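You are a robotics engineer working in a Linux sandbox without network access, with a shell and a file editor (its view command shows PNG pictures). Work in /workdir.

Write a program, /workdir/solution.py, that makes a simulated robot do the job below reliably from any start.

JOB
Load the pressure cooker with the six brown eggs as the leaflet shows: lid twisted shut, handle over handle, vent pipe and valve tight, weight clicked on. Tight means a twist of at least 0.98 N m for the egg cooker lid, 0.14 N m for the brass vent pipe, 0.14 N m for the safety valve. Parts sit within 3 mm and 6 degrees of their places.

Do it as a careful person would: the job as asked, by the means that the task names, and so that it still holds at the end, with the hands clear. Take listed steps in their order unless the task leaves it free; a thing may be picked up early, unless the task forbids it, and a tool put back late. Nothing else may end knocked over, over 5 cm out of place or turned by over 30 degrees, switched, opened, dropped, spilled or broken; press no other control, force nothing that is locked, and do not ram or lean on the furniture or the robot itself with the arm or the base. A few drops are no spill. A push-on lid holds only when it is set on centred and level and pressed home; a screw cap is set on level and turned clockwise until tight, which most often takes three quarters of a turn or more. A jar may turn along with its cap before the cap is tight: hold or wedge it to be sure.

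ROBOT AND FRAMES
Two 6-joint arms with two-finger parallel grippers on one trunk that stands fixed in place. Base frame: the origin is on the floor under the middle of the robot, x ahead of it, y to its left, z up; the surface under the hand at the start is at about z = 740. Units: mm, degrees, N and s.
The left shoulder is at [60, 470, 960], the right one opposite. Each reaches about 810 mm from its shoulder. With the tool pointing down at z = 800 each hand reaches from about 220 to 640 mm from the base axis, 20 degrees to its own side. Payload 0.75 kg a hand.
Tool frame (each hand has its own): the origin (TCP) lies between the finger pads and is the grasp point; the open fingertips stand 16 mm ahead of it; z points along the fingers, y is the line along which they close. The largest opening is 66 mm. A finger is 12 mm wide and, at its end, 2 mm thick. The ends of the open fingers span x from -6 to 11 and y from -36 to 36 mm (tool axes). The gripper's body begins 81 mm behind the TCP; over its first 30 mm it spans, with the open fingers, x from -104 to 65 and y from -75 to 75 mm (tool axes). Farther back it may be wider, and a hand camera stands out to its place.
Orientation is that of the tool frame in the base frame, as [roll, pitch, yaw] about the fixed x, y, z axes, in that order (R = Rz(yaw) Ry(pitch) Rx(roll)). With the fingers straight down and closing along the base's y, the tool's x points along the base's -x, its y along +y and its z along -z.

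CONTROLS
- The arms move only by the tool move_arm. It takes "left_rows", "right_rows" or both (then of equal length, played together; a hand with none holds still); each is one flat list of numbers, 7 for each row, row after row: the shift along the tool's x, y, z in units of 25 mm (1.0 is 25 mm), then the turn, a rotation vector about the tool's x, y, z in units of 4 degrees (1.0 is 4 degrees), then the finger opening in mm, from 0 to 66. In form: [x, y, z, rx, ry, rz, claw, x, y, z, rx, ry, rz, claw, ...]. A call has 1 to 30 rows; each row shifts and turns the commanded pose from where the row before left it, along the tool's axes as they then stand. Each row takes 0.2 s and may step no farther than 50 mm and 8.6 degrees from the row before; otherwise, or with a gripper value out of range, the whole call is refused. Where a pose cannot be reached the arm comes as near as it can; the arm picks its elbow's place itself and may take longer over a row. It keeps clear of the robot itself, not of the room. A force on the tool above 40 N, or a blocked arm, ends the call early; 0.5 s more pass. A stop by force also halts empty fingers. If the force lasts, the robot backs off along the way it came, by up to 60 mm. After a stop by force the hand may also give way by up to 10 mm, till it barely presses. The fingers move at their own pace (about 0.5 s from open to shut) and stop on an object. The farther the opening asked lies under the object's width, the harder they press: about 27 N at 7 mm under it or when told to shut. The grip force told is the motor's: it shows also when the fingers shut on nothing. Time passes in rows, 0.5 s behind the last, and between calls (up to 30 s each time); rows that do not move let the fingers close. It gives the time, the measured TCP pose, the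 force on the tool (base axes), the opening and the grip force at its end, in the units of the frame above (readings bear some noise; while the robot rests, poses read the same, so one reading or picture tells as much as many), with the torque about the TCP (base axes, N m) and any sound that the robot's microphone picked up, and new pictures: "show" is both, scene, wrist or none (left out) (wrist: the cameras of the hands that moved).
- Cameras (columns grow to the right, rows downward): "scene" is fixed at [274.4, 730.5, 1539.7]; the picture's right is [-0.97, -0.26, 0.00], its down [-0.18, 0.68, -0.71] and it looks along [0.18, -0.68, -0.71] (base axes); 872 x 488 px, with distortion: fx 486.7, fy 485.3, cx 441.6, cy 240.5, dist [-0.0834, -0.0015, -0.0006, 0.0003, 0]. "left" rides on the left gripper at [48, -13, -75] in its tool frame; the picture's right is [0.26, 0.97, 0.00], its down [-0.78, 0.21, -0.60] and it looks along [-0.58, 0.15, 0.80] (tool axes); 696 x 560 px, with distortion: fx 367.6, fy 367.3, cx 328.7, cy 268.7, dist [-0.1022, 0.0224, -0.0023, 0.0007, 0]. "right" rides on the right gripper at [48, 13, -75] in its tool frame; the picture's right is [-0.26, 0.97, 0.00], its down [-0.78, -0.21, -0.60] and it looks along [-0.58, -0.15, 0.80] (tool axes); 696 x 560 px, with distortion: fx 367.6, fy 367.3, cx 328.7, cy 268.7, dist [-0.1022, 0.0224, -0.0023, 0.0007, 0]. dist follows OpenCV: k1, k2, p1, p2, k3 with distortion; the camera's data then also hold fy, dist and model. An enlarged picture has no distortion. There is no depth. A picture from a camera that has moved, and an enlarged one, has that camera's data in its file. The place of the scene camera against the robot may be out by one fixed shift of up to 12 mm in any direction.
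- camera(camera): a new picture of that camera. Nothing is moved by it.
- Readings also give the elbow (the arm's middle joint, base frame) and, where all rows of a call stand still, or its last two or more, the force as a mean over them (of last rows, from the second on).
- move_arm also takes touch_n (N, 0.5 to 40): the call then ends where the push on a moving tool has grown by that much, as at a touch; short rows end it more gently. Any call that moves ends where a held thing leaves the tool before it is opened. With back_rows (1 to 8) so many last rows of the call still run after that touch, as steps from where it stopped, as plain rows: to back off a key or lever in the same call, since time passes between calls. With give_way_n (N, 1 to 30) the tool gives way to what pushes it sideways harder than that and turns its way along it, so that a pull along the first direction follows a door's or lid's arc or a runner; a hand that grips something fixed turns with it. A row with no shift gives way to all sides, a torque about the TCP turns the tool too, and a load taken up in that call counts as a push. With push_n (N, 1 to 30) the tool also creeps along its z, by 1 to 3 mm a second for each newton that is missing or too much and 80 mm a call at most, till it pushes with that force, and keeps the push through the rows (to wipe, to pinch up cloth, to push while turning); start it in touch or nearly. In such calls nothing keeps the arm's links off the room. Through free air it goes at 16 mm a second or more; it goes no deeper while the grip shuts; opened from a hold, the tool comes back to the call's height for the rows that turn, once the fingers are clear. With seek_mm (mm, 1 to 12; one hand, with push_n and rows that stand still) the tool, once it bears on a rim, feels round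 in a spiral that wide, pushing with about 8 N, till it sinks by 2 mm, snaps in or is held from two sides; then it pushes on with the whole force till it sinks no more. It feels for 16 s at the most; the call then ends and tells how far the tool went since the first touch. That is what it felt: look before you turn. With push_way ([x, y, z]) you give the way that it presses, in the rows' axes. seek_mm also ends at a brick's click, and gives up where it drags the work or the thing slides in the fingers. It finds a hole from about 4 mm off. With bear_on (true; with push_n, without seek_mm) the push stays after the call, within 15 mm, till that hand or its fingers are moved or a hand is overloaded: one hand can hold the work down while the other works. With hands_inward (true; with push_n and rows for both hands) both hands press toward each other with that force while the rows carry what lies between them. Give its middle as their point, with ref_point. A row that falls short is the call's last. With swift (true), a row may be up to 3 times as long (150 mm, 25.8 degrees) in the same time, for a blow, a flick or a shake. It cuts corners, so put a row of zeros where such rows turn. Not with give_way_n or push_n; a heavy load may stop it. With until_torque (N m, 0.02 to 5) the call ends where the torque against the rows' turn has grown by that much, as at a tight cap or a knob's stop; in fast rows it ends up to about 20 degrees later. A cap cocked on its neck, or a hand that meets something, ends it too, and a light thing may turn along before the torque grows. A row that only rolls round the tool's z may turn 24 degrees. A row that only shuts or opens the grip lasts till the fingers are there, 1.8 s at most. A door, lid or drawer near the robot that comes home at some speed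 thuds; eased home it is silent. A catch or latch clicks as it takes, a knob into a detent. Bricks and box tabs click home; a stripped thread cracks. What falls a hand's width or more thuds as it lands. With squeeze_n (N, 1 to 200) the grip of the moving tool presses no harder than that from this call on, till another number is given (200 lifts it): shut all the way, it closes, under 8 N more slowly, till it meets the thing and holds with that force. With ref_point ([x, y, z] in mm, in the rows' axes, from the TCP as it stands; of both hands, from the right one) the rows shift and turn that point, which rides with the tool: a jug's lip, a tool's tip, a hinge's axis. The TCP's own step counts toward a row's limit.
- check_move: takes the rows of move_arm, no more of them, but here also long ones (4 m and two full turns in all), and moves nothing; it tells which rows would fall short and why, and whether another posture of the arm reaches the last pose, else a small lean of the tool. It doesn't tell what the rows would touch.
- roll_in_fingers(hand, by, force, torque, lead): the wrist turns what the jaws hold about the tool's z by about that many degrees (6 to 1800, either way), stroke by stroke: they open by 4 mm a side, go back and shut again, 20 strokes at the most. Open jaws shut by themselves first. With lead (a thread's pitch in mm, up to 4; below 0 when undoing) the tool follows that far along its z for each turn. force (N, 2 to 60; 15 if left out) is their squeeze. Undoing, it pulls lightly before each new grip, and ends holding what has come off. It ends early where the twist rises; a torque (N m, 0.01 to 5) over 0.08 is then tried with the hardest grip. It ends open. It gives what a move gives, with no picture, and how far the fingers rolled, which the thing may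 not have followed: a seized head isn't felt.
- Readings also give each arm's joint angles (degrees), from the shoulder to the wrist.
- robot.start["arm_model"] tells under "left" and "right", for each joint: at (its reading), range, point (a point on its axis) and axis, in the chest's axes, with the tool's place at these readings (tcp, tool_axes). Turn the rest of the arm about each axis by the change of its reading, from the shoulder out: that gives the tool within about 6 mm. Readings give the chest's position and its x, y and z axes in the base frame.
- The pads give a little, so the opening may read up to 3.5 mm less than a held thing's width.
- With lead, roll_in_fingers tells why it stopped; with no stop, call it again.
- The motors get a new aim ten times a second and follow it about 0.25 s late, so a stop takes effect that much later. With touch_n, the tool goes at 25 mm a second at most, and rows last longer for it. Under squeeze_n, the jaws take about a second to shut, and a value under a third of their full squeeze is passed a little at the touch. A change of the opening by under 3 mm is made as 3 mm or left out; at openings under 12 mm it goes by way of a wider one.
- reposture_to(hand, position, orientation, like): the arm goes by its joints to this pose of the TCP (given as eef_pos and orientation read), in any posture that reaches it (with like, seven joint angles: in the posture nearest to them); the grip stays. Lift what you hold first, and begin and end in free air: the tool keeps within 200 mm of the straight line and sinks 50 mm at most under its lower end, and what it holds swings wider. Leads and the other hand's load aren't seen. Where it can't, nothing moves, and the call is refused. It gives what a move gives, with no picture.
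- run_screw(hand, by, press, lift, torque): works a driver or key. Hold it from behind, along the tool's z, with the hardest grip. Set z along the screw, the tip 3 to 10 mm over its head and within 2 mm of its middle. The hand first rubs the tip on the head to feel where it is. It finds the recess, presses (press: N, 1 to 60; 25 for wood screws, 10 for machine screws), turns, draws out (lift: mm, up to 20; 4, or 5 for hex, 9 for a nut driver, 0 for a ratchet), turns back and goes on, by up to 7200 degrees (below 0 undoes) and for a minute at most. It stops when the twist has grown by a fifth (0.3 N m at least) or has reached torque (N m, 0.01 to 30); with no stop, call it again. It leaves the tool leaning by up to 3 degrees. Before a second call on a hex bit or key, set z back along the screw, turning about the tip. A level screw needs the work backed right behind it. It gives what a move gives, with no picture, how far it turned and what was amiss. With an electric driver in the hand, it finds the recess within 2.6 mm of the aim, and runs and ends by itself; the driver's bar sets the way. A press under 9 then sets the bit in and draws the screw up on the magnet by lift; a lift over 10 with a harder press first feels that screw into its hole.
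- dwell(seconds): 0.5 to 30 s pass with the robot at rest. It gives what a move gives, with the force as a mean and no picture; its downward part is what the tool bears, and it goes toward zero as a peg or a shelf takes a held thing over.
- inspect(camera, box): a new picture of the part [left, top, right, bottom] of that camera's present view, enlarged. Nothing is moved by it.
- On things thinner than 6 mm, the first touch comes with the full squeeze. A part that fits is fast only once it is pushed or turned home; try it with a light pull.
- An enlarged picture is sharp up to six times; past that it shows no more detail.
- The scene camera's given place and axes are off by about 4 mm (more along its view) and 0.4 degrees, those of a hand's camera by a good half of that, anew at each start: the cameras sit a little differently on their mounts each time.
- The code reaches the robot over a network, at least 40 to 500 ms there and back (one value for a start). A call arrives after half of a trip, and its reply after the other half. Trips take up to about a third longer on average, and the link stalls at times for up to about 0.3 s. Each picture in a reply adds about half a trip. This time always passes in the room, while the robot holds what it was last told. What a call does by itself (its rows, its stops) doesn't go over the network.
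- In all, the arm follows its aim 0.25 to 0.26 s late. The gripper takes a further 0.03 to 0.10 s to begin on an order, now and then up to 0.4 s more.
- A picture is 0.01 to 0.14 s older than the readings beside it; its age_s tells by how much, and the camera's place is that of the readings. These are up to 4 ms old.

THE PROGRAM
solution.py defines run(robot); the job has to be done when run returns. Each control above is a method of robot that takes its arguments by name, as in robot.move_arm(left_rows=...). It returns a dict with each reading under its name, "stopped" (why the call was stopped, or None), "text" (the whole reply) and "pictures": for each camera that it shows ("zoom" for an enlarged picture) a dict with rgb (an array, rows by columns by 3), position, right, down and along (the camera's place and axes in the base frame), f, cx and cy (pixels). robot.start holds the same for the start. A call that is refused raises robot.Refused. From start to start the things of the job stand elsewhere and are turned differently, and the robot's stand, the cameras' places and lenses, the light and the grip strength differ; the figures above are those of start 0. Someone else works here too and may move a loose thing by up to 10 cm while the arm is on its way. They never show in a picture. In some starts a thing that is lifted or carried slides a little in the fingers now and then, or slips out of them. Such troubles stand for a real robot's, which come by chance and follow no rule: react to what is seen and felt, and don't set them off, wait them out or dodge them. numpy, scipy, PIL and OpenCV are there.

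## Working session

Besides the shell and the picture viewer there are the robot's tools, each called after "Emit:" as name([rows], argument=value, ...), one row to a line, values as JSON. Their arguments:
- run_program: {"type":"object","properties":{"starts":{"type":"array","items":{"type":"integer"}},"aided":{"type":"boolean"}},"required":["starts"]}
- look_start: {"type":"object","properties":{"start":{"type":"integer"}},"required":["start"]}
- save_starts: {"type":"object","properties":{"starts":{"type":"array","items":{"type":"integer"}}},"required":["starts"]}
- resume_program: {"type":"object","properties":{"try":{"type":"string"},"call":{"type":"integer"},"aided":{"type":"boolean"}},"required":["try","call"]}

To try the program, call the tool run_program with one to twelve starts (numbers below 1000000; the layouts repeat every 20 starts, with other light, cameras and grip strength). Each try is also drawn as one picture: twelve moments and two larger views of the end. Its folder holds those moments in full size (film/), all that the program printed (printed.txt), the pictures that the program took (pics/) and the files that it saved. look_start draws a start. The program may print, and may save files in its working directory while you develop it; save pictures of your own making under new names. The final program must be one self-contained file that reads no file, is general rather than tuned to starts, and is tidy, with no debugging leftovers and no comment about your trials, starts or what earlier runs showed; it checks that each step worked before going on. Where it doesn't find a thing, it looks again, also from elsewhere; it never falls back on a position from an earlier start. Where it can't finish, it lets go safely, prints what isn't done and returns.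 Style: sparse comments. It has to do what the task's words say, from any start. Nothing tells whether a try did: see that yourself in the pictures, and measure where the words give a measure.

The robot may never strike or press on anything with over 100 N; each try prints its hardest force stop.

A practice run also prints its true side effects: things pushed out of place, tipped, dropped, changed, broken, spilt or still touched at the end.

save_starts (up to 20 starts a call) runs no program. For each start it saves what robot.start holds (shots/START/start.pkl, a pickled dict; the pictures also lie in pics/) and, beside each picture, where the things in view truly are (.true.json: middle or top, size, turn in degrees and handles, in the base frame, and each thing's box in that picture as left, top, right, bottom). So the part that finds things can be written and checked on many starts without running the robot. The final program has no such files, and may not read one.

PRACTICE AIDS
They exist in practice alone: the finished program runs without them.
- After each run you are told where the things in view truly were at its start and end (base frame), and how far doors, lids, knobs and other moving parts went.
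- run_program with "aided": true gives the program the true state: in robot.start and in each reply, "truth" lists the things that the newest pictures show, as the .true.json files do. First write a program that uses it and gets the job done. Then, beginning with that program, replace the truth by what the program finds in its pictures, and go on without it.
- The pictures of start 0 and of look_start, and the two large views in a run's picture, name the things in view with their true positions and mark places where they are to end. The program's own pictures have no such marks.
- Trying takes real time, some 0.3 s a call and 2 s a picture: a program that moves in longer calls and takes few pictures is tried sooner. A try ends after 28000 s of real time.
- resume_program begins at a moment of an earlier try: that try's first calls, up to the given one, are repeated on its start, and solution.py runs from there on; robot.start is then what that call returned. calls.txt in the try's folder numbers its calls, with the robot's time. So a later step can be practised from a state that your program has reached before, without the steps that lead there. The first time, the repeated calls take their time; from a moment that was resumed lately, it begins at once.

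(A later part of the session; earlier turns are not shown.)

```bash
cd /workdir; cp solution.py sol_dev_last.py; cp fallback060.py solution.py; cat src/a_base.py src/b_shapes.py src/c_picture.py
```

```text
"""Load the pressure cooker: rack, six eggs, lid, vent pipe, safety valve, weight.

The hand cameras fit edge models of the parts. One Kalman filter holds the parts'
poses together with the arms' joint offsets and camera mounts. Units: mm, degrees.
"""
from collections import namedtuple
from contextlib import suppress
from functools import partial
from itertools import product

import cv2
import numpy as np
from scipy.spatial import ConvexHull
from scipy.spatial.transform import Rotation

UP = np.array([0.0, 0.0, 1.0])
BOARD = 752.0
STEEP = 36.0
RED, YELLOW, BLACK = (1, -1, 0), (0, 1, -1), (-1, 0, 0.5)


class Trouble(Exception):
    """A step could not be finished."""


class Mishap(Trouble):
    """Something went wrong that another attempt may put right."""


# ---------------------------------------------------------------- geometry

def rot(vector):
    return cv2.Rodrigues(np.radians(np.asarray(vector, float)))[0]


def frame(place=(0, 0, 0), axes=np.eye(3)):
    pose = np.eye(4)
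    pose[:3, :3], pose[:3, 3] = axes, place
    return pose


def flat(place, yaw=0.0):
    return frame(place, rot(yaw * UP))


def down(place, yaw, lean=0.0):
    """Tool pointing down with its -x along yaw; lean swings the tip towards yaw."""
    return frame(place, rot(yaw * UP) @ rot([0, 180 - lean, 0]))


def moved(pose, shift):
    return frame(pose[:3, 3] + shift, pose[:3, :3])


def nudged(pose, twist):
    return frame(pose[:3, 3] + twist[:3], rot(twist[3:]) @ pose[:3, :3])


def turned(pose, centre, vector):
    return frame(centre, rot(vector)) @ moved(pose, -np.asarray(centre))


def between(start, end):
    turn = Rotation.from_matrix(end[:3, :3] @ start[:3, :3].T).as_rotvec(degrees=True)
    return np.r_[end[:3, 3] - start[:3, 3], turn]


def in_steps(start, end):
    """The way to `end` in steps that one row may take."""
    way = between(start, end)
    parts = int(max(norm(way[:3]) / 48, norm(way[3:]) / 8.3)) + 1
    return [nudged(start, way * k / parts) for k in range(1, parts)] + [end]


def apply(pose, points):
    return np.asarray(points, float) @ pose[:3, :3].T + pose[:3, 3]


def lever(offset):
    """Refers a twist to a point that lies `offset` farther on."""
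    matrix = np.eye(6)
    matrix[:3, 3:] = np.radians(np.cross(np.eye(3), offset)).T
    return matrix


def both(axes):
    return np.kron(np.eye(2), axes)


def heading(angle):
    return np.array([np.cos(np.radians(angle)), np.sin(np.radians(angle)), 0.0])


def bearing(vector):
    return np.degrees(np.arctan2(vector[1], vector[0]))


def wrap(angle, period=360):
    return (angle + period / 2) % period - period / 2


def tilt(pose):
    return np.degrees(np.arccos(min(1.0, abs(pose[2, 2]))))


def slant(pose):
    """Like tilt, but 180 for what is upside down."""
    return tilt(pose) if pose[2, 2] > 0 else 180 - tilt(pose)


def standoff(pose, back):
    """Where the tool stops on its way to `pose`: over it, or behind it if it leans far."""
    return moved(pose, back * (-pose[:3, 2] if tilt(pose) > STEEP else UP))


def grid(half, step):
    line = np.arange(-(half // step), half // step + 1) * step
    return np.stack([*np.meshgrid(line, line), np.zeros((len(line),) * 2)], -1).reshape(-1, 3)


def span(vector):
    return float(np.hypot(vector[0], vector[1]))


def within_table(place):
    return 260 < place[0] < 740 and abs(place[1]) < 560


inverse = np.linalg.inv
norm = np.linalg.norm


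# ---------------------------------------------------------------- shapes

class Solid:
    """Convex piece of a part; `centred` pieces look the same at every yaw."""

    def __init__(self, points, centred=False, drawn=True):
        self.points, self.centred, self.drawn = points, centred, drawn
        hull = ConvexHull(points)
        self.faces = hull.equations
        self.planes = self.faces[np.unique(self.faces.round(3), axis=0, return_index=True)[1]]
        face, corner = np.nonzero(hull.neighbors > np.arange(len(self.faces))[:, None])
        self.sides = face, hull.neighbors[face, corner]
        self.ends = [points[hull.simplices[face, (corner + k) % 3]] for k in (1, 2)]
        self.sharp = (self.faces[face, :3] * self.faces[self.sides[1], :3]).sum(1) < 0.55
        self.middle = (points.min(0) + points.max(0)) / 2
        self.radius = norm(points - self.middle, axis=1).max()

    def edges(self, eye):
        front = self.faces[:, :3] @ eye + self.faces[:, 3] > 0
        one, other = front[self.sides[0]], front[self.sides[1]]
        shown = ((one != other) | (self.sharp & one)) & self.drawn
        return self.ends[0][shown], self.ends[1][shown]

    def hides(self, eye, points):
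        rays = points - eye
        near = norm(np.cross(rays, self.middle - eye), axis=1) < self.radius * norm(rays, axis=1)
        rate = rays[near] @ self.planes[:, :3].T + 1e-12
        cross = -(self.planes[:, :3] @ eye + self.planes[:, 3] + 0.25) / rate
        near[near] = (np.where(rate < 0, cross, 0).max(1, initial=0)
                      < np.where(rate > 0, cross, 1).min(1, initial=1))
        return near

    def distance(self, points):
        apart = norm(points - self.middle, axis=1) - self.radius
        near = apart < 30
        apart[near] = (points[near] @ self.planes[:, :3].T + self.planes[:, 3]).max(1, initial=-np.inf)
        return apart


class Vessel(Solid):
    """A piece of the pot, whose inside shows through the mouth."""

    def hides(self, eye, points):
        mouth = points + (eye - points) * ((POT_TOP + 0.1 - points[:, 2]) / (eye[2] - points[:, 2]))[:, None]
        inside = np.maximum(norm(mouth[:, :2], axis=1), norm(points[:, :2], axis=1)) < POT_MOUTH + 0.1
        return super().hides(eye, points) & ~(inside & (eye[2] > POT_TOP))

    def distance(self, points):
        return np.maximum(super().distance(points), POT_MOUTH - norm(points[:, :2], axis=1))


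class Wire:
    """An edge that hides nothing, such as the lip of a hole."""

    def __init__(self, points, centred=False, closed=True):
        self.centred = centred
        self.ends = (points, np.roll(points, -1, 0)) if closed else (points[:-1], points[1:])

    def edges(self, eye):
        return self.ends


def lathe(profile, sides=40, at=(0, 0, 0)):
    ring = np.array([heading(a) for a in np.arange(sides) * 360 / sides])
    return np.vstack([r * ring + z * UP + at for r, z in profile])


def bar(x0, x1, half_width, z0, z1, fillet=3.5):
    middle = np.array([x0 + x1, 0, z0 + z1]) / 2
    half = np.array([(x1 - x0) / 2, half_width, (z1 - z0) / 2]) - fillet
    octant = np.array([heading(a) * np.cos(b) + UP * np.sin(b)
                       for a in (0, 30, 60, 90) for b in np.radians([0, 30, 60])] + [UP])
    return np.vstack([middle + np.array([x, y, z]) * (half + fillet * octant)
                      for x in (1, -1) for y in (1, -1) for z in (1, -1)])


POT_TOP, POT_MOUTH = 100.0, 93.0
FLOOR, PLATE, HOLE_RING, KNOB_TOP = 4.0, 18.0, 58.0, 90.0
LID_SEAT, BOSS_TOP, STUD, PIPE_TOP, STAND_TOP = 90.0, 37.7, 8.0, 34.0, 12.0
CENTRE_BOSS, VALVE_BOSS = np.array([[0, 0, BOSS_TOP], [-58.5, 0, BOSS_TOP]])
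EGG_RISE = np.linspace(-1.45, 1.45, 21)

# Origins lie on each part's axis: at the foot, but at the egg's middle and under
# the collars of pipe and valve. Handles point along x.
POT = [Vessel(lathe([(101.7, POT_TOP), (101.7, 97)], 96), True),
       Wire(lathe([(POT_MOUTH, POT_TOP + 0.3)], 96), True),
       Vessel(lathe([(94.4, 98), (94.4, 5), (93, 1.5), (90, 0)], 96), True),
       Solid(bar(95, 224, 14, 66.8, 82.8)), Solid(bar(-127.2, -93, 29.1, 68.7, 82.8))]
RACK = [Solid(lathe([(88, PLATE), (88, PLATE - 2)], 96), True),
        Solid(lathe([(8.7, KNOB_TOP), (10.2, 89.3), (10.8, 87.7), (10.8, 73)]), True),
        Solid(lathe([(4, PLATE), (4, 73)], 12), True, drawn=False),
        Solid(lathe([(82, 0), (82, 1)], 24), True, drawn=False),
        *[Wire(lathe([(16.7, PLATE + 0.1)], at=HOLE_RING * heading(a))) for a in range(0, 360, 60)]]
LID = [Solid(lathe([(107.2, 0), (107.2, 12.7), (90, 21), (60, 27.5), (30, 30)], 96), True),
       Solid(lathe([(11, 28), (11, BOSS_TOP)]), True), Wire(lathe([(5.1, BOSS_TOP + 0.1)]), True),
       Solid(lathe([(12, -13.5), (12, 0)], at=VALVE_BOSS)), Wire(lathe([(5.9, 0.1)], at=VALVE_BOSS)),
       Solid(bar(49, 137, 13.4, 29.5, 52.8)), Solid(bar(108, 225, 14.2, 14, 36))]
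EGG = [Solid(lathe(zip(21.5 * np.cos(EGG_RISE) * (1 - 0.08 * np.sin(EGG_RISE)), 28 * np.sin(EGG_RISE)), 32), True)]
PIPE = [Solid(lathe([(11.65, 0), (11.65, 12)]), True), Solid(lathe([(4, -STUD), (4, 0)], 24), True),
        Solid(lathe([(4.15, 12), (4.15, 29.5), (2.9, PIPE_TOP)], 24), True)]
VALVE = [Solid(lathe([(13.6, 0), (13.6, 14)], 6)), Solid(lathe([(5, -STUD), (5, 0)], 24), True),
         Solid(lathe([(4.1, 14), (4.1, 16)], 24), True)]
WEIGHT = [Solid(lathe([(14, 0), (14, 23)]), True), Solid(lathe([(14, 23), (14, 27.8), (9, 36)]), True),
          Wire(lathe([(4.7, -0.1)]), True)]
STAND = [Solid(lathe([(13.5, -STAND_TOP), (13.5, 0)]), True), Wire(lathe([(5.5, 0.1)]), True)]
WAYS_UP = [rot(yaw * UP) @ rot([0, angle, 0]) for angle in range(0, 181, 15)
           for yaw in np.linspace(0, 360, max(1, round(26 * np.sin(np.radians(angle)))), False)]

# One finger, with y counted outwards from the opening: its outline as the hand's
# camera sees it, and the pieces that block the view.
FINGER_EDGES = np.array([[(13.3, 13.1, -8.9), (8.2, 2.5, 16.2)], [(6.9, 0.2, 17.5), (-0.8, 0, 17.1)],
                         [(-2.6, 0.25, 14.6), (-19.2, 4.75, -32.5)]])
FINGER_BULK = [np.array([(7.9, 0, 17.6), (7.9, 1.9, 17.6), (-1.7, 0, 17.1), (-32, 8, -68), (-30, 80, -68),
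                         (19, 6, -45), (14.5, 16, -15)]),
               np.array([(x, y, z) for x, z in ((14, -22), (18, -28), (19, -40), (-20, -55), (0, -22))
                         for y in (7, 42)], float)]


def on_finger(points, side, gap):
    return (points + [0, gap / 2, 0]) * [1, side, 1]


def hand_points(gap):
    """Points that outline the gripper, for keeping it clear of things."""
    finger = np.array([(x, y, 17.6 - back) for back in range(0, 96, 6)
                       for x in np.linspace(max(-1.7 - 0.35 * back, -27), min(7.9 + 0.24 * back, 24), 3)
                       for y in (0.1 * back, min(2.6 + 0.42 * back, 32))])
    rail = [(x, y, z) for x in (-25, 25) for y in range(-75, 76, 25) for z in (-81, -111)]
    cameras = [(x, y, z) for x in (-104, -78, -52, 45, 65) for y in (-28, 0, 28) for z in (-78, -111)]
    wrist = lathe([(45, z) for z in range(-130, -251, -30)], 8)
    return np.vstack([on_finger(finger, 1, gap), on_finger(finger, -1, gap), rail, cameras, wrist])


def outline(shape, eye, spacing):
    """The edges seen from `eye`: points, tangents, which of them are centred, and the angle between them."""
    ends = [piece.edges(eye) for piece in shape]
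    owner = np.concatenate([np.full(len(a), k) for k, (a, _) in enumerate(ends)])
    start, end = (np.vstack(e) for e in zip(*ends))
    along, rays = end - start, (start + end) / 2 - eye
    lengths = norm(np.cross(along, rays), axis=1) / (rays ** 2).sum(1) + 1e-12
    total = np.r_[0, np.cumsum(lengths)]
    spacing = min(spacing, total[-1] / 90)
    marks = np.arange(0, total[-1], spacing)
    edge = np.minimum(np.searchsorted(total, marks, 'right') - 1, len(lengths) - 1)
    points = start[edge] + along[edge] * ((marks - total[edge]) / lengths[edge])[:, None]
    shown = np.ones(len(points), bool)
    for k, piece in enumerate(shape):
        if isinstance(piece, Solid):
            shown &= ~piece.hides(eye, points) | (owner[edge] == k)
    edge = edge[shown]
    centred = np.array([piece.centred for piece in shape])[owner[edge]]
    return points[shown], along[edge] / norm(along[edge], axis=1)[:, None], centred, spacing


# ---------------------------------------------------------------- pictures

class Picture:
    """An undistorted hand-camera picture with its edges. Points are in camera axes."""

    PAD, BINS = 50, 12

    def __init__(self, data):
        height, width = data['rgb'].shape[:2]
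        lens = np.array([[data['f'], 0, data['cx']], [0, data.get('fy', data['f']), data['cy']], [0, 0, 1]])
        self.focal, self.centre = data['f'], lens[:2, 2] + self.PAD
        self.size = np.array([width, height]) + 2 * self.PAD
        ideal = np.array([[self.focal, 0, self.centre[0]], [0, self.focal, self.centre[1]], [0, 0, 1]])
        u, v = cv2.initUndistortRectifyMap(lens, np.array(data.get('dist', np.zeros(5)), float), None,
                                           ideal, tuple(self.size), cv2.CV_32FC1)
        self.rgb = cv2.remap(np.ascontiguousarray(data['rgb'], np.uint8), u, v, cv2.INTER_CUBIC,
                             borderMode=cv2.BORDER_REPLICATE)
        self.open = (u > 3) & (v > 3) & (u < width - 4) & (v < height - 4)
        self.open[[0, -1]] = self.open[:, [0, -1]] = False

        smooth = cv2.GaussianBlur(self.rgb.astype(np.float32), (0, 0), 0.8)
        self.tone = 100 * np.log(smooth + 0.3 * smooth[self.open].mean())
        soft = cv2.GaussianBlur(self.tone, (0, 0), 0.7)
        dx, dy = cv2.Sobel(soft, -1, 1, 0) / 8, cv2.Sobel(soft, -1, 0, 1) / 8
        xx, yy, xy = (dx * dx).sum(2), (dy * dy).sum(2), (dx * dy).sum(2)
        strength = np.sqrt((xx + yy + np.hypot(xx - yy, 2 * xy)) / 2)
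        angle = np.arctan2(2 * xy, xx - yy) / 2
        self.faint = max(1.3, 2.2 * np.percentile(strength[self.open], 35))
        slopes = [(40 * strength * part(angle)).astype(np.int16) for part in (np.cos, np.sin)]
        edges = cv2.Canny(*slopes, 40 * self.faint, 70 * self.faint, L2gradient=True) > 0
        self.apart = np.array([
            cv2.distanceTransform(np.uint8(~edges | (np.abs(wrap(np.degrees(angle) - k * 180 / self.BINS, 180)) > 17)),
                                  cv2.DIST_L2, 3) for k in range(self.BINS)])

    def block(self, points):
        blocked = cv2.fillConvexPoly(np.zeros(self.open.shape, np.uint8),
                                     cv2.convexHull(self.pixels(points).astype(np.int32)), 1)
        self.open &= cv2.dilate(blocked, np.ones((9, 9), np.uint8)) == 0

    def pixels(self, points):
        return np.clip(points[..., :2] / np.maximum(points[..., 2:], 1) * self.focal + self.centre, -4000, 4000)

    def cells(self, pixels):
        column, row = np.moveaxis(np.clip(np.rint(pixels).astype(int), 0, self.size - 1), -1, 0)
        return row, column

    def shows(self, points):
        return self.open[self.cells(self.pixels(points))] & (points[..., 2] > 15)

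    def normals(self, points, tangents):
        along = self.pixels(points + 0.1 * tangents) - self.pixels(points)
        return along[:, ::-1] * [1, -1] / (norm(along, axis=1)[:, None] + 1e-9)

    def closeness(self, points, normals, reach):
        """1 on an edge that runs the same way, 0 from `reach` pixels off, nan where unseen."""
        bins = np.rint(np.arctan2(normals[:, 1], normals[:, 0]) / np.pi * self.BINS).astype(int) % self.BINS
        cells = self.cells(self.pixels(points))
        return np.where(self.open[cells], np.maximum(0, 1 - self.apart[(bins, *cells)] / reach), np.nan)

    def offsets(self, points, normals, reach):
        """Distance along each normal to the likeliest edge, nan where there is none."""
        steps = np.arange(-reach - 1, reach + 1.1, 0.5)
        line = self.pixels(points)[:, None] + normals[:, None] * steps[:, None]
        aside = normals[:, None, ::-1] * [1, -1]
        profile = sum(cv2.remap(self.tone, (line + k * aside).astype(np.float32), None, cv2.INTER_LINEAR)
                      for k in (-1.5, 0, 1.5)) / 3
        slope = norm(profile[:, 2:] - profile[:, :-2], axis=2)
        before, here, after, steps = slope[:, :-2], slope[:, 1:-1], slope[:, 2:], steps[2:-2]
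        merit = ((here >= before) & (here > after) & (here > self.faint)) * np.minimum(here, 6 * self.faint)
        merit = merit * np.exp(-(steps / reach) ** 2)
        best = np.arange(len(points)), merit.argmax(1)
        bend = np.minimum(before[best] - 2 * here[best] + after[best], -1e-6)
        return np.where(merit[best] > 0, steps[best[1]] + (before[best] - after[best]) / bend / 4, np.nan)

    def patches(self, tint, angle):
        """Rays to the patches about `angle` wide that stand out in a colour, the clearest first."""
        size, mask = angle * self.focal, np.float32(self.open)
        level = self.tone @ np.float32(tint) * mask
        inner, outer = (cv2.GaussianBlur(level, (0, 0), s) / (cv2.GaussianBlur(mask, (0, 0), s) + 1e-3)
                        for s in (size / 4, size))
        contrast = (inner - outer) * mask
        row, column = np.nonzero((contrast == cv2.dilate(contrast, np.ones((int(2 * size),) * 2))) & (contrast > 5))
        self.contrast = np.sort(contrast[row, column])[::-1]  # dev
        order = np.argsort(-contrast[row, column])
        return np.c_[(np.c_[column, row] - self.centre) / self.focal, np.ones(len(row))][order]
```

```bash
cd /workdir; cat src/d_world.py
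```

```text
# ---------------------------------------------------------------- the estimate

class Fit(namedtuple('Fit', 'share surprise count whole state cover')):
    """Share of the visible edge points that match, share of the thing in view, and the estimate it gives."""

    def merit(self):
        return self.share - self.surprise / 150


class Thing:
    """A part with its estimated pose: in the base frame, or relative to the hand or part that holds it."""

    def __init__(self, world, name, shape, rest=0.0, period=0, tint=None, width=0.0, squeeze=200, heft=0.3):
        self.world, self.name, self.shape, self.rest = world, name, shape, rest
        self.period, self.tint, self.width, self.squeeze, self.heft = period, tint, width, squeeze, heft
        self.home, self.stand = None, None
        self.slot = world.add(np.ones(6))
        self.base, self.holder, self.shown, self.watched = None, None, True, True
        self.solids = [piece for piece in shape if isinstance(piece, Solid)]
        self.radius = self.solids[0].radius if self.solids else 60.0
        world.things.append(self)

    def put(self, pose, shift, turn, rise=0.4, lean=0.2, holder=None):
        self.base, self.holder = inverse(holder.pose) @ pose if holder else pose, holder
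        self.world.reset(self.slot, [shift, shift, rise, lean, lean, turn])

    def disturb(self, scale=1.0):
        """Allows for the thing, and what it rests on, having moved a little."""
        if self.carried:
            self.world.loosen(self.slot, scale * np.array([3, 1, 5, 3, 6, 3]))
        elif self.holder:
            self.world.loosen(self.slot, scale * np.array([1, 1, 1, 0.5, 0.5, 4]))
            self.holder.disturb(scale)
        else:
            self.world.loosen(self.slot, scale * np.array([4, 4, 0, 0, 0, 3]))

    @property
    def carried(self):
        return isinstance(self.holder, Arm)

    @property
    def fallen(self):
        return bool(self.tint) and not self.holder and slant(self.pose) > (10 if self.footed else 30)

    @property
    def footed(self):
        return self.shape is not EGG

    @property
    def burden(self):
        return self.heft + sum(other.heft for other in self.world.things if other.holder is self)

    @property
    def waist(self):
        return self.solids[0].middle + 1.5 * UP

    @property
    def local(self):
        return nudged(self.base, self.world.state[self.slot])

    @property
    def pose(self):
        return self.holder.pose @ self.local if self.holder else self.local

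    @property
    def place(self):
        return self.pose[:3, 3]

    @property
    def yaw(self):
        return bearing(self.pose[:3, 0])

    def linked(self):
        """The pose, and how it depends on the filter's state."""
        link = np.zeros((6, len(self.world.state)))
        link[:, self.slot] = np.eye(6)
        if not self.holder:
            return self.local, link
        hand, hand_link = self.holder.linked()
        pose = hand @ self.local
        return pose, both(hand[:3, :3]) @ link + lever(pose[:3, 3] - hand[:3, 3]) @ hand_link

    def heights(self):
        heights = apply(self.pose, np.vstack([solid.points for solid in self.solids]))[:, 2]
        return heights.min(), heights.max()

    def distance(self, points):
        points = apply(inverse(self.pose), points)
        return np.min([solid.distance(points) for solid in self.solids], axis=0)


class World:
    """Kalman filter over the arms' errors and the things' poses, fed by edge fits."""

    SPACING = 7

    def __init__(self):
        self.state, self.cover, self.things, self.arms = np.zeros(0), np.zeros((0, 0)), [], []
        self.scatter, self.dice = self.add(np.ones(6)), np.random.default_rng(0)

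    def add(self, deviations):
        slot = slice(len(self.state), len(self.state) + 6)
        self.state, self.cover = np.pad(self.state, (0, 6)), np.pad(self.cover, (0, 6))
        self.reset(slot, deviations)
        return slot

    def reset(self, slot, deviations, keep=0.0):
        self.state[slot] *= keep
        self.cover[slot] *= keep
        self.cover[:, slot] *= keep
        self.loosen(slot, np.sqrt(1 - keep ** 2) * np.array(deviations, float))

    def loosen(self, slot, deviations):
        self.cover[slot, slot] += np.diag(np.array(deviations, float) ** 2)

    def pin(self, thing, place):
        """Takes it as measured that the thing sits level at `place` on its holder."""
        rows = slice(thing.slot.start, thing.slot.stop - 1)
        gain = self.cover[:, rows] @ inverse(self.cover[rows, rows] + np.diag([0.5, 0.5, 0.3, 0.1, 0.1]) ** 2)
        self.state = self.state + gain @ between(thing.local, flat(place, bearing(thing.local[:3, 0])))[:5]
        self.cover = self.cover - gain @ self.cover[rows]

    def present(self):
        return [thing for thing in self.things if thing.base is not None and thing.shown]

    def relative(self, arm, thing):
        """Pose of the thing in the camera, and how its twist depends on the state."""
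        (hand, hand_link), (pose, link), seat = arm.linked(), thing.linked(), arm.camera_seat()
        link = both(hand[:3, :3].T) @ (link - lever(pose[:3, 3] - hand[:3, 3]) @ hand_link)
        in_hand = inverse(hand) @ pose
        link[:, arm.seat] = -lever(in_hand[:3, 3] - seat[:3, 3])
        link = both(seat[:3, :3].T) @ link
        link[:, self.scatter] = np.eye(6)
        return nudged(inverse(seat) @ in_hand, self.state[self.scatter]), link

    def edges(self, arm, thing, picture):
        """The thing's edge points in its own axes: tangents, which of them show, which tell its yaw, weight."""
        eye, pose, wanted = arm.camera[:3, 3], thing.pose, self.SPACING / picture.focal
        points, tangents, centred, spacing = outline(thing.shape, apply(inverse(pose), eye), wanted)
        shown = np.ones(len(points), bool)
        for other in self.present():
            if other is not thing:
                back = inverse(other.pose)
                there, eye_there = apply(back @ pose, points), apply(back, eye)
                for solid in other.solids:
                    shown &= ~solid.hides(eye_there, there)
        return points, tangents, shown, ~centred, spacing / wanted

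    def fit(self, arm, thing, picture, start=0.0):
        """Fits the thing's edges, beginning the twist `start` away from the estimate, which stays as it is."""
        self.reset(self.scatter, np.zeros(6))
        ray = self.relative(arm, thing)[0][:3, 3]
        self.loosen(self.scatter, [0.15 + norm(ray) / 1500] * 3 + [0.25] * 3)
        self.cover[:3, :3] += np.outer(ray, ray) * (0.002 + 0.3 * norm(ray) / picture.focal / thing.radius) ** 2
        prior, result = self.state.copy(), Fit(0.0, 0.0, 0, 0.0, None, None)
        self.state[self.scatter] = start
        for step, reach in enumerate((6, 4, 3, 2, 2)):
            pose, link = self.relative(arm, thing)
            if step % 2 == 0:
                points, tangents, free, telling, weight = self.edges(arm, thing, picture)
            seen = apply(pose, points)
            shown = free & picture.shows(seen)
            if shown.sum() < 20:
                break
            seen = seen[shown]
            normals = picture.normals(seen, tangents[shown] @ pose[:3, :3].T)
            offsets = picture.offsets(seen, normals, reach)
            weights = weight * np.nan_to_num(1 / (1 + (offsets / (0.4 + reach / 4)) ** 2) ** 2)
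            slope = np.c_[normals, -(normals * seen[:, :2]).sum(1) / seen[:, 2]] * picture.focal / seen[:, 2:]
            slope = np.c_[slope, np.radians(np.cross(seen - pose[:3, 3], slope))]
            information = slope.T * weights @ slope
            pull = slope.T @ (weights * np.nan_to_num(offsets)) + information @ link @ (self.state - prior)
            spread = link @ self.cover @ link.T
            blend = inverse(np.eye(6) + information @ spread)
            gain = self.cover @ link.T @ blend
            self.state = prior + gain @ pull
        else:
            match = (np.abs(offsets) < 1.3) & (picture.closeness(seen, normals, 2.5) > 0)
            self.last = seen, match  # dev
            share, whole = match.sum() / (len(match) + 6), shown.mean()
            if thing.period:
                whole = min(whole, shown[telling].mean())
                share = min(share, (match[telling[shown]].sum() + 8) / (telling[shown].sum() + 8) + 0.1)
            result = Fit(share, blend @ pull @ spread @ blend @ pull, len(match), whole, self.state,
                         self.cover - gain @ information @ link @ self.cover)
        self.state = prior
        return result

    def rate(self, view, thing, picture, pose, shifts, turns=(0,), any_yaw=False):
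        """How well the outline lies on the picture's edges, for each turn and shift from `pose`."""
        points, tangents, keep, _ = outline(thing.shape, inverse(view @ pose)[:3, 3], 10 / picture.focal)
        if any_yaw and thing.radius > 50:
            keep |= keep.sum() < 25
            points, tangents = points[keep][::1 + keep.sum() // 120], tangents[keep][::1 + keep.sum() // 120]
        rates = []
        for angle in turns:
            seen_pose = view @ pose @ flat([0, 0, 0], angle)
            seen = apply(seen_pose, points)
            near = picture.closeness(seen + (shifts @ view[:3, :3].T)[:, None],
                                     picture.normals(seen, tangents @ seen_pose[:3, :3].T), 4.5)
            rates.append(self.score(near))
        return np.array(rates)

    @staticmethod
    def score(near):
        return np.nansum(near, 1) / (0.8 * np.isfinite(near).sum(1) + 0.2 * near.shape[1] + 3)

    def guesses(self, arm, thing, picture, starts, reach, turn, count):
        """Poses near `starts` where the thing's outline lies best on the picture's edges."""
        view = inverse(arm.camera)
        rate = partial(self.rate, view, thing, picture)
        found, tile = [], min(reach, 45)
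        for start, block in product(starts, grid(reach + tile - 1, 2 * tile)):
            pose = moved(start, block)
            seen = apply(view, pose[:3, 3])
            if reach > tile and not (within_table(pose[:3, 3]) and span(seen) < 1.4 * seen[2] and norm(seen) < 650):
                continue
            shifts = grid(tile, min(tile, 2.5 * norm(seen) / picture.focal))
            rates = rate(pose, shifts, any_yaw=True)[0]
            for _ in range(min(count, 6)):
                best = shifts[rates.argmax()]
                found.append((rates.max(), moved(pose, best)))
                rates[norm(shifts - best, axis=1) < 8] = 0
        found = sorted(found, key=lambda item: -item[0])[:2 * count]
        if thing.period:
            turn, fine, shifts = min(turn, thing.period / 2), np.arange(-10, 10.1, 1.25), grid(2, 2)
            for k, (_, pose) in enumerate(found):
                options = []
                for angle in np.arange(-((turn + 9) // 20), (turn + 9) // 20 + 1) * 20:
                    rates = rate(pose @ flat([0, 0, 0], angle), shifts, fine)
                    i, j = np.unravel_index(rates.argmax(), rates.shape)
                    options.append((rates.max(), moved(pose, shifts[j]) @ flat([0, 0, 0], angle + fine[i])))
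                found[k] = max(options, key=lambda item: item[0])
        return [pose for merit, pose in sorted(found, key=lambda item: -item[0])[:count] if merit > 0.15]

    def accept(self, fit, trust=1.0):
        """Takes a fit in; `trust` is the chance that it is right."""
        change = fit.state - self.state
        cover = trust * fit.cover + (1 - trust) * (self.cover + trust * np.outer(change, change))
        self.state, self.cover = self.state + trust * change, (cover + cover.T) / 2

    def likely(self, arm, thing, picture):
        """Twists within the present doubt that lay the thing's outline well on the picture's edges."""
        self.reset(self.scatter, [0.4] * 3 + [0.3] * 3)
        pose, link = self.relative(arm, thing)
        points, tangents, free, _, _ = self.edges(arm, thing, picture)
        points, tangents = ((part[free] @ pose[:3, :3].T)[::1 + free.sum() // 150] for part in (points, tangents))
        normals = picture.normals(points + pose[:3, 3], tangents)
        root = np.linalg.cholesky(link @ self.cover @ link.T)
        draws = np.zeros((1, 6))
        for spread, reach, keep in ((1.3, 7, 16), (0.45, 4.5, 8), (0.2, 3, 6), (0.08, 2, 4)):
            draws = draws[:, None] + spread * self.dice.normal(size=(len(draws), 1200 // len(draws), 6))
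            twists = draws.reshape(-1, 6) @ root.T
            turns = Rotation.from_rotvec(twists[:, 3:], degrees=True).as_matrix()
            seen = points @ turns.swapaxes(1, 2) + (pose[:3, 3] + twists[:, :3])[:, None]
            rates = self.score(picture.closeness(seen, normals, reach)).reshape(draws.shape[:2])
            rates -= (draws ** 2).sum(2) / 300
            if len(draws) > 1:
                best = np.arange(len(draws)), rates.argmax(1)
                draws, rates = draws[best], rates[best]
            draws = draws.reshape(-1, 6)[np.argsort(-rates.ravel())[:keep]]
        return draws @ root.T

    def best_fit(self, arm, thing, picture):
        """The best fit within the estimate's present doubt."""
        fit = self.fit(arm, thing, picture)
        if fit.share > 0.85:
            return fit
        return max([fit] + [self.fit(arm, thing, picture, start) for start in self.likely(arm, thing, picture)],
                   key=Fit.merit)

    def track(self, arm, thing, picture, least=0.5):
        """Refines a thing that is about where it should be. Returns whether it was seen, None if hidden."""
        pose = inverse(arm.camera) @ thing.pose
        if not (pose[2, 3] > 0 and norm(pose[:3, 3]) < 350 + 3 * thing.radius):
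            return None
        points, _, free, _, _ = self.edges(arm, thing, picture)
        if (free & picture.shows(apply(pose, points))).sum() < 24:
            return None
        fit = self.best_fit(arm, thing, picture)
        if fit.merit() < 0.72 and thing.shown and (thing.holder is arm or not thing.carried):
            cover = self.cover.copy()
            thing.disturb()
            wider = self.best_fit(arm, thing, picture)
            if wider.share > 0.72 and wider.surprise > 20:
                self.loosen(arm.offset, np.full(6, 0.7))
                wider = self.best_fit(arm, thing, picture)
            self.cover = cover
            if wider.count >= 30 + thing.radius / 2 and wider.merit() > max(0.62, fit.merit() + 0.16):
                fit = wider
        seen = fit.share >= least and fit.surprise < 30
        self.report('track', arm, thing, picture, fit, seen)  # dev
        if seen:
            self.accept(fit, min(1, (fit.share - 0.38) / 0.27))
        return seen

    def search(self, arm, things, picture, around, reach, riding=False):
        """Finds things of one kind near `around`: on the board, or `riding` on a holder that goes with them."""
        things, found = list(things), []
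        around = flat([*around[:2], things[0].place[2] if riding else BOARD + things[0].rest])
        for pose in self.guesses(arm, things[0], picture, [around], reach, 180, 2 + 3 * len(things)):
            thing = things[len(found)]
            bottom = thing.holder if riding else thing
            if any(span(other.place - pose[:3, 3]) < 0.75 * (other.radius + thing.radius) for other in self.present()
                   if other not in [*things[len(found):], thing.stand, bottom] and not other.holder):
                continue
            before = bottom.base, bottom.holder, self.state.copy(), self.cover.copy()
            bottom.put(pose @ inverse(thing.local) if riding else pose, 50, 20)
            fit = self.fit(arm, thing, picture)
            seen = fit.share >= 0.6 and fit.surprise < 30 and fit.whole > 0.5
            self.report('search', arm, thing, picture, fit, seen)  # dev
            if seen:
                self.accept(fit)
                found.append(thing)
                if len(found) == len(things):
                    break
            else:
                bottom.base, bottom.holder, self.state, self.cover = before
        return found

    def tumbled(self, arm, thing, picture, spot, least):
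        """Looks for a small thing that lies any way up with its middle near `spot`."""
        view = inverse(arm.camera)
        shifts, rated = grid(thing.radius, 3 * norm(apply(view, spot)) / picture.focal), []
        for axes in [axes for axes in WAYS_UP if thing.footed or axes[2, 2] > -0.4]:
            for turn in range(0, thing.period or 1, 20):
                pose = frame(spot, axes) @ flat(-thing.solids[0].middle, turn)
                rates = self.rate(view, thing, picture, pose, shifts)[0]
                rated.append((rates.max(), moved(pose, shifts[rates.argmax()])))
        rated.sort(key=lambda item: -item[0])
        return self.best_of(arm, thing, picture, [pose for _, pose in rated[:12]], least)

    def perched(self, arm, thing, picture, least):
        """Looks for a large thing that was dropped: on the board, on the pot's rim, or leaning against that."""
        starts = [thing.pose]
        for slope in range(0, 43, 6):
            for way in np.linspace(0, 360, np.clip(slope, 1, 18), endpoint=False):
                downhill = heading(way)
                pose = turned(thing.pose, thing.place, slope * np.cross(UP, downhill))
                leaning = [thing.radius * np.sin(np.radians(slope)) * UP + 40 * downhill] * (slope > 10)
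                on_rim = [(POT_TOP - sunk) * UP for sunk in (2, 14) if slope < 15]
                starts += [moved(pose, shift) for shift in leaning + on_rim]
        return self.best_of(arm, thing, picture, self.guesses(arm, thing, picture, starts, 45, 30, 12), least)

    def best_of(self, arm, thing, picture, poses, least):
        """Fits a thing freely from each of `poses`, and takes the best fit if its merit reaches `least`."""
        before, fitted = (thing.base, thing.holder, self.state.copy(), self.cover.copy()), [(0.0, thing.pose)]
        for pose in poses:
            for _ in range(2):
                thing.put(pose, 20, 15, 7, 15)
                fit = self.fit(arm, thing, picture)
                pose = nudged(pose, fit.state[thing.slot]) if fit.count else pose
            fitted.append((fit.merit() * min(1, fit.whole / 0.7), pose))
        merit, pose = max(fitted, key=lambda item: item[0])
        self.fitted = fitted  # dev
        if slant(pose) < (10 if thing.tint else 2) and thing.footed:
            thing.put(flat(pose[:3, 3], bearing(pose[:3, 0])), 20, 15, 7, 1.5)
        else:
            thing.put(pose, 20, 15, 7, 15)
        fit = self.fit(arm, thing, picture)
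        seen = merit > least and fit.share > 0.5 and all(
            norm(other.place - thing.place) > 30 for other in self.present()
            if other is not thing and other.shape is thing.shape)
        self.report('tumbled', arm, thing, picture, fit, seen)  # dev
        if seen:
            self.accept(fit)
        else:
            thing.base, thing.holder, self.state, self.cover = before
        return seen
```

```bash
cd /workdir; cat src/e_arm.py
```

```text
# ---------------------------------------------------------------- arms

class Arm:
    """Moves the true tool pose: allows for joint offsets, sag and the joints' dead band."""

    JOINTS = [0, 1, 3, 4, 5, 6]
    BAND = np.array([0.27, 0.85, 0.5, 0.17, 0.1, 0.34])
    WRIST_FRICTION = 0.09
    FLEX = np.array([1.0] * 3 + [0.2] * 3)
    NOISE = np.array([0.55] * 3 + [0.12] * 3)

    def __init__(self, robot, side, world):
        self.robot, self.side, self.world = robot, side, world
        start, model = robot.start, robot.start['arm_model'][side]
        chest = frame(start['chest position'], np.array(start['chest axes']).T)
        self.zero, self.limits, points, axes = (np.array(model[key], float)[self.JOINTS]
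                                                for key in ('at', 'range', 'point', 'axis'))
        self.points = apply(chest, points)
        self.axes = axes @ chest[:3, :3].T / norm(axes, axis=1)[:, None]
        self.tool = chest @ frame(model['tcp'], Rotation.from_matrix(np.array(model['tool_axes']).T).as_matrix())
        self.shoulder = self.points[1]
        self.hand = np.sign(self.shoulder[1])
        self.offset = world.add([1.2, 1.2, 1.2, 2.5, 1.5, 2.0])
        self.flex = world.add(self.FLEX)
        self.seat = world.add([2.2] * 3 + [0.3] * 3)
        self.reading, self.load, self.snapped = self.tool, None, False
        self.read(start)
        camera = start['pictures'][side]
        view = Rotation.from_matrix(np.array([camera['right'], camera['down'], camera['along']]).T).as_matrix()
        self.mount = inverse(self.reading) @ frame(camera['position'], view)
        self.focal, self.centre = camera['f'], np.array([camera['cx'], camera['cy']])
        self.size = np.array(camera['rgb'].shape[1::-1])
        self.jaws = Thing(world, 'fingers', [])
        self.jaws.put(self.pose, 0, 0, 0, 0, self)
        self.jaws.shown, self.opening = False, 66.0
        self.drift = np.r_[0, -0.5, 0, -0.5, 0, 0, self.BAND]
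        self.drift_cover = np.diag(np.r_[np.full(6, 0.4), 0.25 * self.BAND] ** 2)
        self.command, self.slack, self.synced = self.reading, np.zeros(6), True
        self.drags = [4.0]
        world.arms.append(self)

    def forward(self, q):
        """Tool pose and Jacobian."""
        chain, axes, points = np.eye(4), np.empty((6, 3)), np.empty((6, 3))
        for j in range(6):
            axes[j], points[j] = chain[:3, :3] @ self.axes[j], apply(chain, self.points[j])
            turn = rot(self.axes[j] * (q[j] - self.zero[j]))
            chain = chain @ frame(self.points[j] - turn @ self.points[j], turn)
        pose = chain @ self.tool
        return pose, np.vstack([np.radians(np.cross(axes, pose[:3, 3] - points)).T, axes.T])

    def solve(self, pose, q):
        for _ in range(30):
            reached, jacobian = self.forward(q)
            error = between(reached, pose)
            if np.abs(error).max() < 0.02:
                return q
            step = np.linalg.solve(jacobian.T @ jacobian + 1e-4 * np.eye(6), jacobian.T @ error)
            q = q + step * min(1, 25 / np.abs(step).max())
        return None

    def posture(self, pose, margin=0.0):
        """Joint readings that put the true tool at `pose` with the elbow up, or None."""
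        wrist = apply(pose, [0, 0, -200]) - self.shoulder
        if not 200 < norm(wrist) < 600 - margin:
            return None
        pose = nudged(pose, -self.world.state[self.flex])
        outward = bearing(wrist)
        seed = np.array([-self.hand * outward, 20, 90, 0, 70, self.hand * wrap(bearing(-pose[:3, 0]) - outward)])
        q = self.solve(pose, seed)
        if q is None:
            return None
        q = wrap(q - self.world.state[self.offset])
        inside = np.all((q > self.limits[:, 0] + 3) & (q < self.limits[:, 1] - 3))
        return q if inside and q[2] > 15 and q[4] > 15 and abs(q[3]) < 80 else None

    def read(self, reply):
        key = self.side + '_'
        axes = Rotation.from_euler('xyz', reply[key + 'orientation'], degrees=True).as_matrix()
        before, self.reading = self.reading, frame(reply[key + 'eef_pos'], axes)
        way = between(before, self.reading)
        self.world.reset(self.flex, self.FLEX, np.exp(-(norm(way[:3]) + 2 * norm(way[3:])) / 400))
        joints = np.array(reply[key + 'joint angles'], float)[self.JOINTS]
        refined = self.solve(self.reading, joints)
        self.q = joints if refined is None or np.abs(refined - joints).max() > 1 else refined
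        self.gap, self.force = reply[key + 'finger_gap'], np.array(reply[key + 'force'])
        self.moment = np.array(reply[key + 'moment'])
        self.reply = reply  # dev
        self.snapped = self.snapped or 'snap' in reply['text'].partition('heard:')[2]

    def linked(self):
        """True tool pose, and how it depends on the filter's state."""
        state = self.world.state
        pose, jacobian = self.forward(self.q + state[self.offset])
        link = np.zeros((6, len(state)))
        link[:, self.offset], link[:, self.flex] = jacobian, np.eye(6)
        return nudged(pose, state[self.flex]), link

    @property
    def pose(self):
        return self.linked()[0]

    @property
    def place(self):
        return self.pose[:3, 3]

    def camera_seat(self):
        return nudged(self.mount, self.world.state[self.seat])

    @property
    def camera(self):
        return self.pose @ self.camera_seat()

    def picture(self):
        """A new picture with the fingers masked. They also show how the camera sits."""
        picture = Picture(self.robot.camera(camera=self.side)['pictures'][self.side])
        if self.gap > 62 and not self.load:
            self.jaws.shape = [Wire(on_finger(edge, side, self.gap), closed=False)
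                               for edge in FINGER_EDGES for side in (1, -1)]
            self.world.track(self, self.jaws, picture, 0.8)
        return self.masked(picture)

    def enlargement(self, place, pixels_per_mm=2.6):
        seen = apply(inverse(self.camera), place)
        half = self.size / 2 * min(0.95, self.focal / seen[2] / pixels_per_mm)
        middle = np.clip(self.centre + self.focal * seen[:2] / seen[2], half, self.size - 1 - half)
        box = [int(v) for v in (*(middle - half), *(middle + half))]
        return self.masked(Picture(self.robot.inspect(camera=self.side, box=box)['pictures']['zoom']))

    def masked(self, picture):
        for piece in FINGER_BULK:
            for side in (1, -1):
                picture.block(apply(inverse(self.camera_seat()), on_finger(piece, side, self.gap)))
        return picture

    def learn(self, command, travel):
        """Updates sag and dead band from how far the joints stopped short of their command."""
        back = inverse(self.forward(self.q)[1])
        field = np.minimum(travel / 120 + 0.03, 3) * np.array([1.3] * 3 + [0.2] * 3) ** 2
        keep = np.r_[np.ones(6), np.full(6, np.exp(-travel / 600))]
        self.drift[6:] = self.BAND + keep[6:] * (self.drift[6:] - self.BAND)
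        self.drift_cover *= np.outer(keep, keep)
        self.drift_cover[:6, :6] += back * field @ back.T
        self.drift_cover[6:, 6:] += np.diag((1 - keep[6:] ** 2) * (0.25 * self.BAND) ** 2)
        link = np.hstack([np.eye(6), np.diag(self.slack)])
        noise = back * self.NOISE ** 2 @ back.T + np.diag((self.BAND * (np.abs(self.slack) < 1)) ** 2)
        gain = self.drift_cover @ link.T @ inverse(link @ self.drift_cover @ link.T + noise)
        self.drift += gain @ (command - self.q - link @ self.drift)
        self.drift_cover -= gain @ link @ self.drift_cover

    def loosen(self, degrees):
        self.drift_cover[:6, :6] += np.diag((degrees * np.array([0.2, 1, 1, 0.7, 0.7, 0.2])) ** 2)

    def aim(self, q):
        return q + self.drift[:6] + self.drift[6:] * self.slack

    def resync(self):
        """The robot has set its own aim: the next free move tells where that lies."""
        self.command, self.slack, self.synced = self.reading, np.zeros(6), False

    def send(self, poses, **options):
        """Plays commanded poses. True if the call ran through."""
        for first in range(0, len(poses), 30):
            rows, last = [], self.command
            for pose in poses[first:first + 30]:
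                step = both(last[:3, :3].T) @ between(last, pose)
                rows += [*(step[:3] / 25), *(step[3:] / 4), self.opening]
                last = pose
            reply = self.robot.move_arm(**{self.side + '_rows': [float(v) for v in rows]}, **options)
            self.command = last
            for arm in self.world.arms:
                arm.read(reply)
            stopped = reply['stopped'] or 'out of reach' in reply['text']
            if stopped:
                self.resync()
            for arm in self.world.arms:
                if arm.load and not arm.holding:
                    raise Mishap(f'the {arm.load.name} slipped out')
            if stopped:
                return False
        return True

    @property
    def holding(self):
        return self.gap > self.held_gap - 5

    @property
    def support(self):
        """Upward force on the hand beyond the friction of a descent."""
        return self.force[2] - np.percentile(self.drags[-9:], 70)

    def follow(self, path, touch=None, **options):
        """Takes the joints along `path`. With `touch`, False if that many newtons hold the hand up."""
        poses, last, start = [self.command], self.q, self.reading
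        for q in path:
            self.slack = np.clip(self.slack + (q - last) / 0.12, -1, 1)
            poses, last = poses + in_steps(poses[-1], self.forward(self.aim(q))[0]), q
        through = self.send(poses[1:], **options)
        if not through and touch is None:
            raise Mishap(f'the {self.side} arm was stopped on its way')
        end = self.forward(last)[0]
        way, self.lag = between(start, end), between(self.reading, end)
        if touch is None and self.force @ self.lag[:3] < -250:
            self.relax()
            raise Mishap(f'the {self.side} arm has met something')
        free = through and (touch is None or self.support < touch)
        if free and self.synced:
            self.learn(self.aim(last), norm(way[:3]) + 2 * norm(way[3:]))
            if way[2] < -2 * span(way) - 3 and (touch is None or self.support < 1):
                self.drags.append(self.force[2])
        elif free and touch is None:
            self.command, self.synced = self.forward(self.aim(self.q))[0], True
            self.loosen(0.2)
        return free

    def go(self, pose, speed=40.0, **options):
        """Moves the true tool in a straight line to `pose`, `speed` mm a row at most."""
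        goal = self.posture(pose)
        if goal is None:
            raise Mishap(f'the {self.side} hand cannot reach {pose[:3, 3].round()}')
        start, end = self.forward(self.q)[0], self.forward(goal)[0]
        via = [self.forward(self.q + (goal - self.q) * t)[0] for t in np.linspace(0, 1, 5)]
        turn = sum(norm(between(a, b)[3:]) for a, b in zip(via, via[1:]))
        count = int(1.25 * max(norm(end[:3, 3] - start[:3, 3]) / speed, turn / min(7.5, speed / 3))) + 1
        path = []
        for t in np.arange(1, count + 1) / count:
            t -= 0.04 * np.sin(2 * np.pi * t)
            q = self.q + (goal - self.q) * t
            on_line = self.solve(frame(start[:3, 3] * (1 - t) + end[:3, 3] * t, self.forward(q)[0][:3, :3]), q)
            path.append(q if on_line is None else on_line)
        return self.follow(path, **options)

    def haul(self, poses):
        """Goes through `poses` against the drag of what the hand pushes along."""
        path = [self.posture(pose) for pose in poses]
        if any(q is None for q in path):
            raise Mishap(f'the {self.side} hand cannot follow that path')
        self.follow(path, touch=-np.inf)

    def near(self, pose):
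        """`pose`, drawn towards the shoulder as far as it takes to reach it."""
        for _ in range(20):
            if self.posture(pose, 4) is not None:
                break
            pose = moved(pose, 8 * heading(bearing(self.shoulder - pose[:3, 3])))
        return pose

    def rise(self, height, speed=20.0):
        if height > 0:
            self.go(self.near(moved(self.pose, height * UP)), speed)

    def lower(self, pose, beyond=0.0, step=8.0, touch=3.0):
        """Comes straight down to `pose`, or `beyond` it, in short steps. False where it meets something."""
        height = self.place[2] - pose[2, 3]
        ups = np.linspace(height, -beyond, int(max(height + beyond, 0) / step) + 2)[1:]
        for count, up in enumerate([*ups, *[-beyond] * 3]):
            if count >= len(ups) and self.lag[2] > -2:
                break
            if not self.go(moved(pose, up * UP), 5, touch=touch):
                return False
        return True

    def settle(self, pose, tolerance=1.0):
        """Corrects until the tool stands at `pose`."""
        for _ in range(5):
            error = between(self.pose, pose)
            if span(error) < tolerance and abs(error[2]) < 1.5 * tolerance:
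                return
            self.go(pose, 5)

    def relax(self, wait=0):
        """Takes the strain off the joints, so that the hand stays put when it lets go."""
        self.slack = np.zeros(6)
        rest = self.forward(self.aim(self.q))[0] if self.synced else self.command
        self.send(in_steps(self.command, rest) + [rest] * wait)

    def strain(self, rise):
        """Aims so much higher while something may hold the hand. Returns how far it went."""
        before = self.place[2]
        self.go(moved(self.pose, rise * UP), touch=-np.inf)
        return self.place[2] - before

    def press(self, force):
        self.send([self.command] * 12, push_n=force)
        self.resync()

    def roll(self, angle, step=23.0, **options):
        """Turns the wrist alone, clockwise as the hand looks. False if the turn was stopped."""
        rows = int(abs(angle) / step) + 1
        self.slack[5] = -np.sign(angle)
        return self.send([self.command @ flat([0, 0, 0], angle * (k + 1) / rows) for k in range(rows)], **options)

    def wrench(self, angle):
        """Rolls on a little. Returns the torque that it takes."""
        self.slack[5] = -1
        self.send([self.command @ flat([0, 0, 0], angle)] * 5)
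        return -self.moment @ self.pose[:3, 2] - self.WRIST_FRICTION

    def carrying(self, place, yaw):
        """The tool pose, with its -x along `yaw`, that holds the load upright at `place`."""
        grip = inverse(self.load.local)
        return flat(place, yaw - bearing(-grip[:3, 0])) @ grip

    def bulk(self, gap):
        """Points all over the hand and its load, in tool axes."""
        load = [apply(self.load.local, solid.points[::3] * [part, part, 1])
                for solid in self.load.solids for part in np.linspace(0.5, 1, 6)] if self.load else []
        return np.vstack([hand_points(gap), *load])

    def take(self, thing):
        self.load, self.held_gap, self.empty_drags = thing, self.gap, self.drags
        self.drags = [np.median(self.drags[-9:]) - thing.burden]
        self.loosen(0.2 * thing.burden)

    def unload(self):
        self.loosen(0.2 * self.load.burden)
        self.load, self.drags = None, self.empty_drags

    def fingers(self, opening, rows=1, **options):
        self.opening = float(opening)
        self.send([self.command] * rows, **options)

    def shut(self, squeeze):
        self.fingers(0, squeeze_n=squeeze)
        for _ in range(4):
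            before = self.gap
            self.fingers(0, 2)
            if abs(self.gap - before) < 0.4:
                break
```

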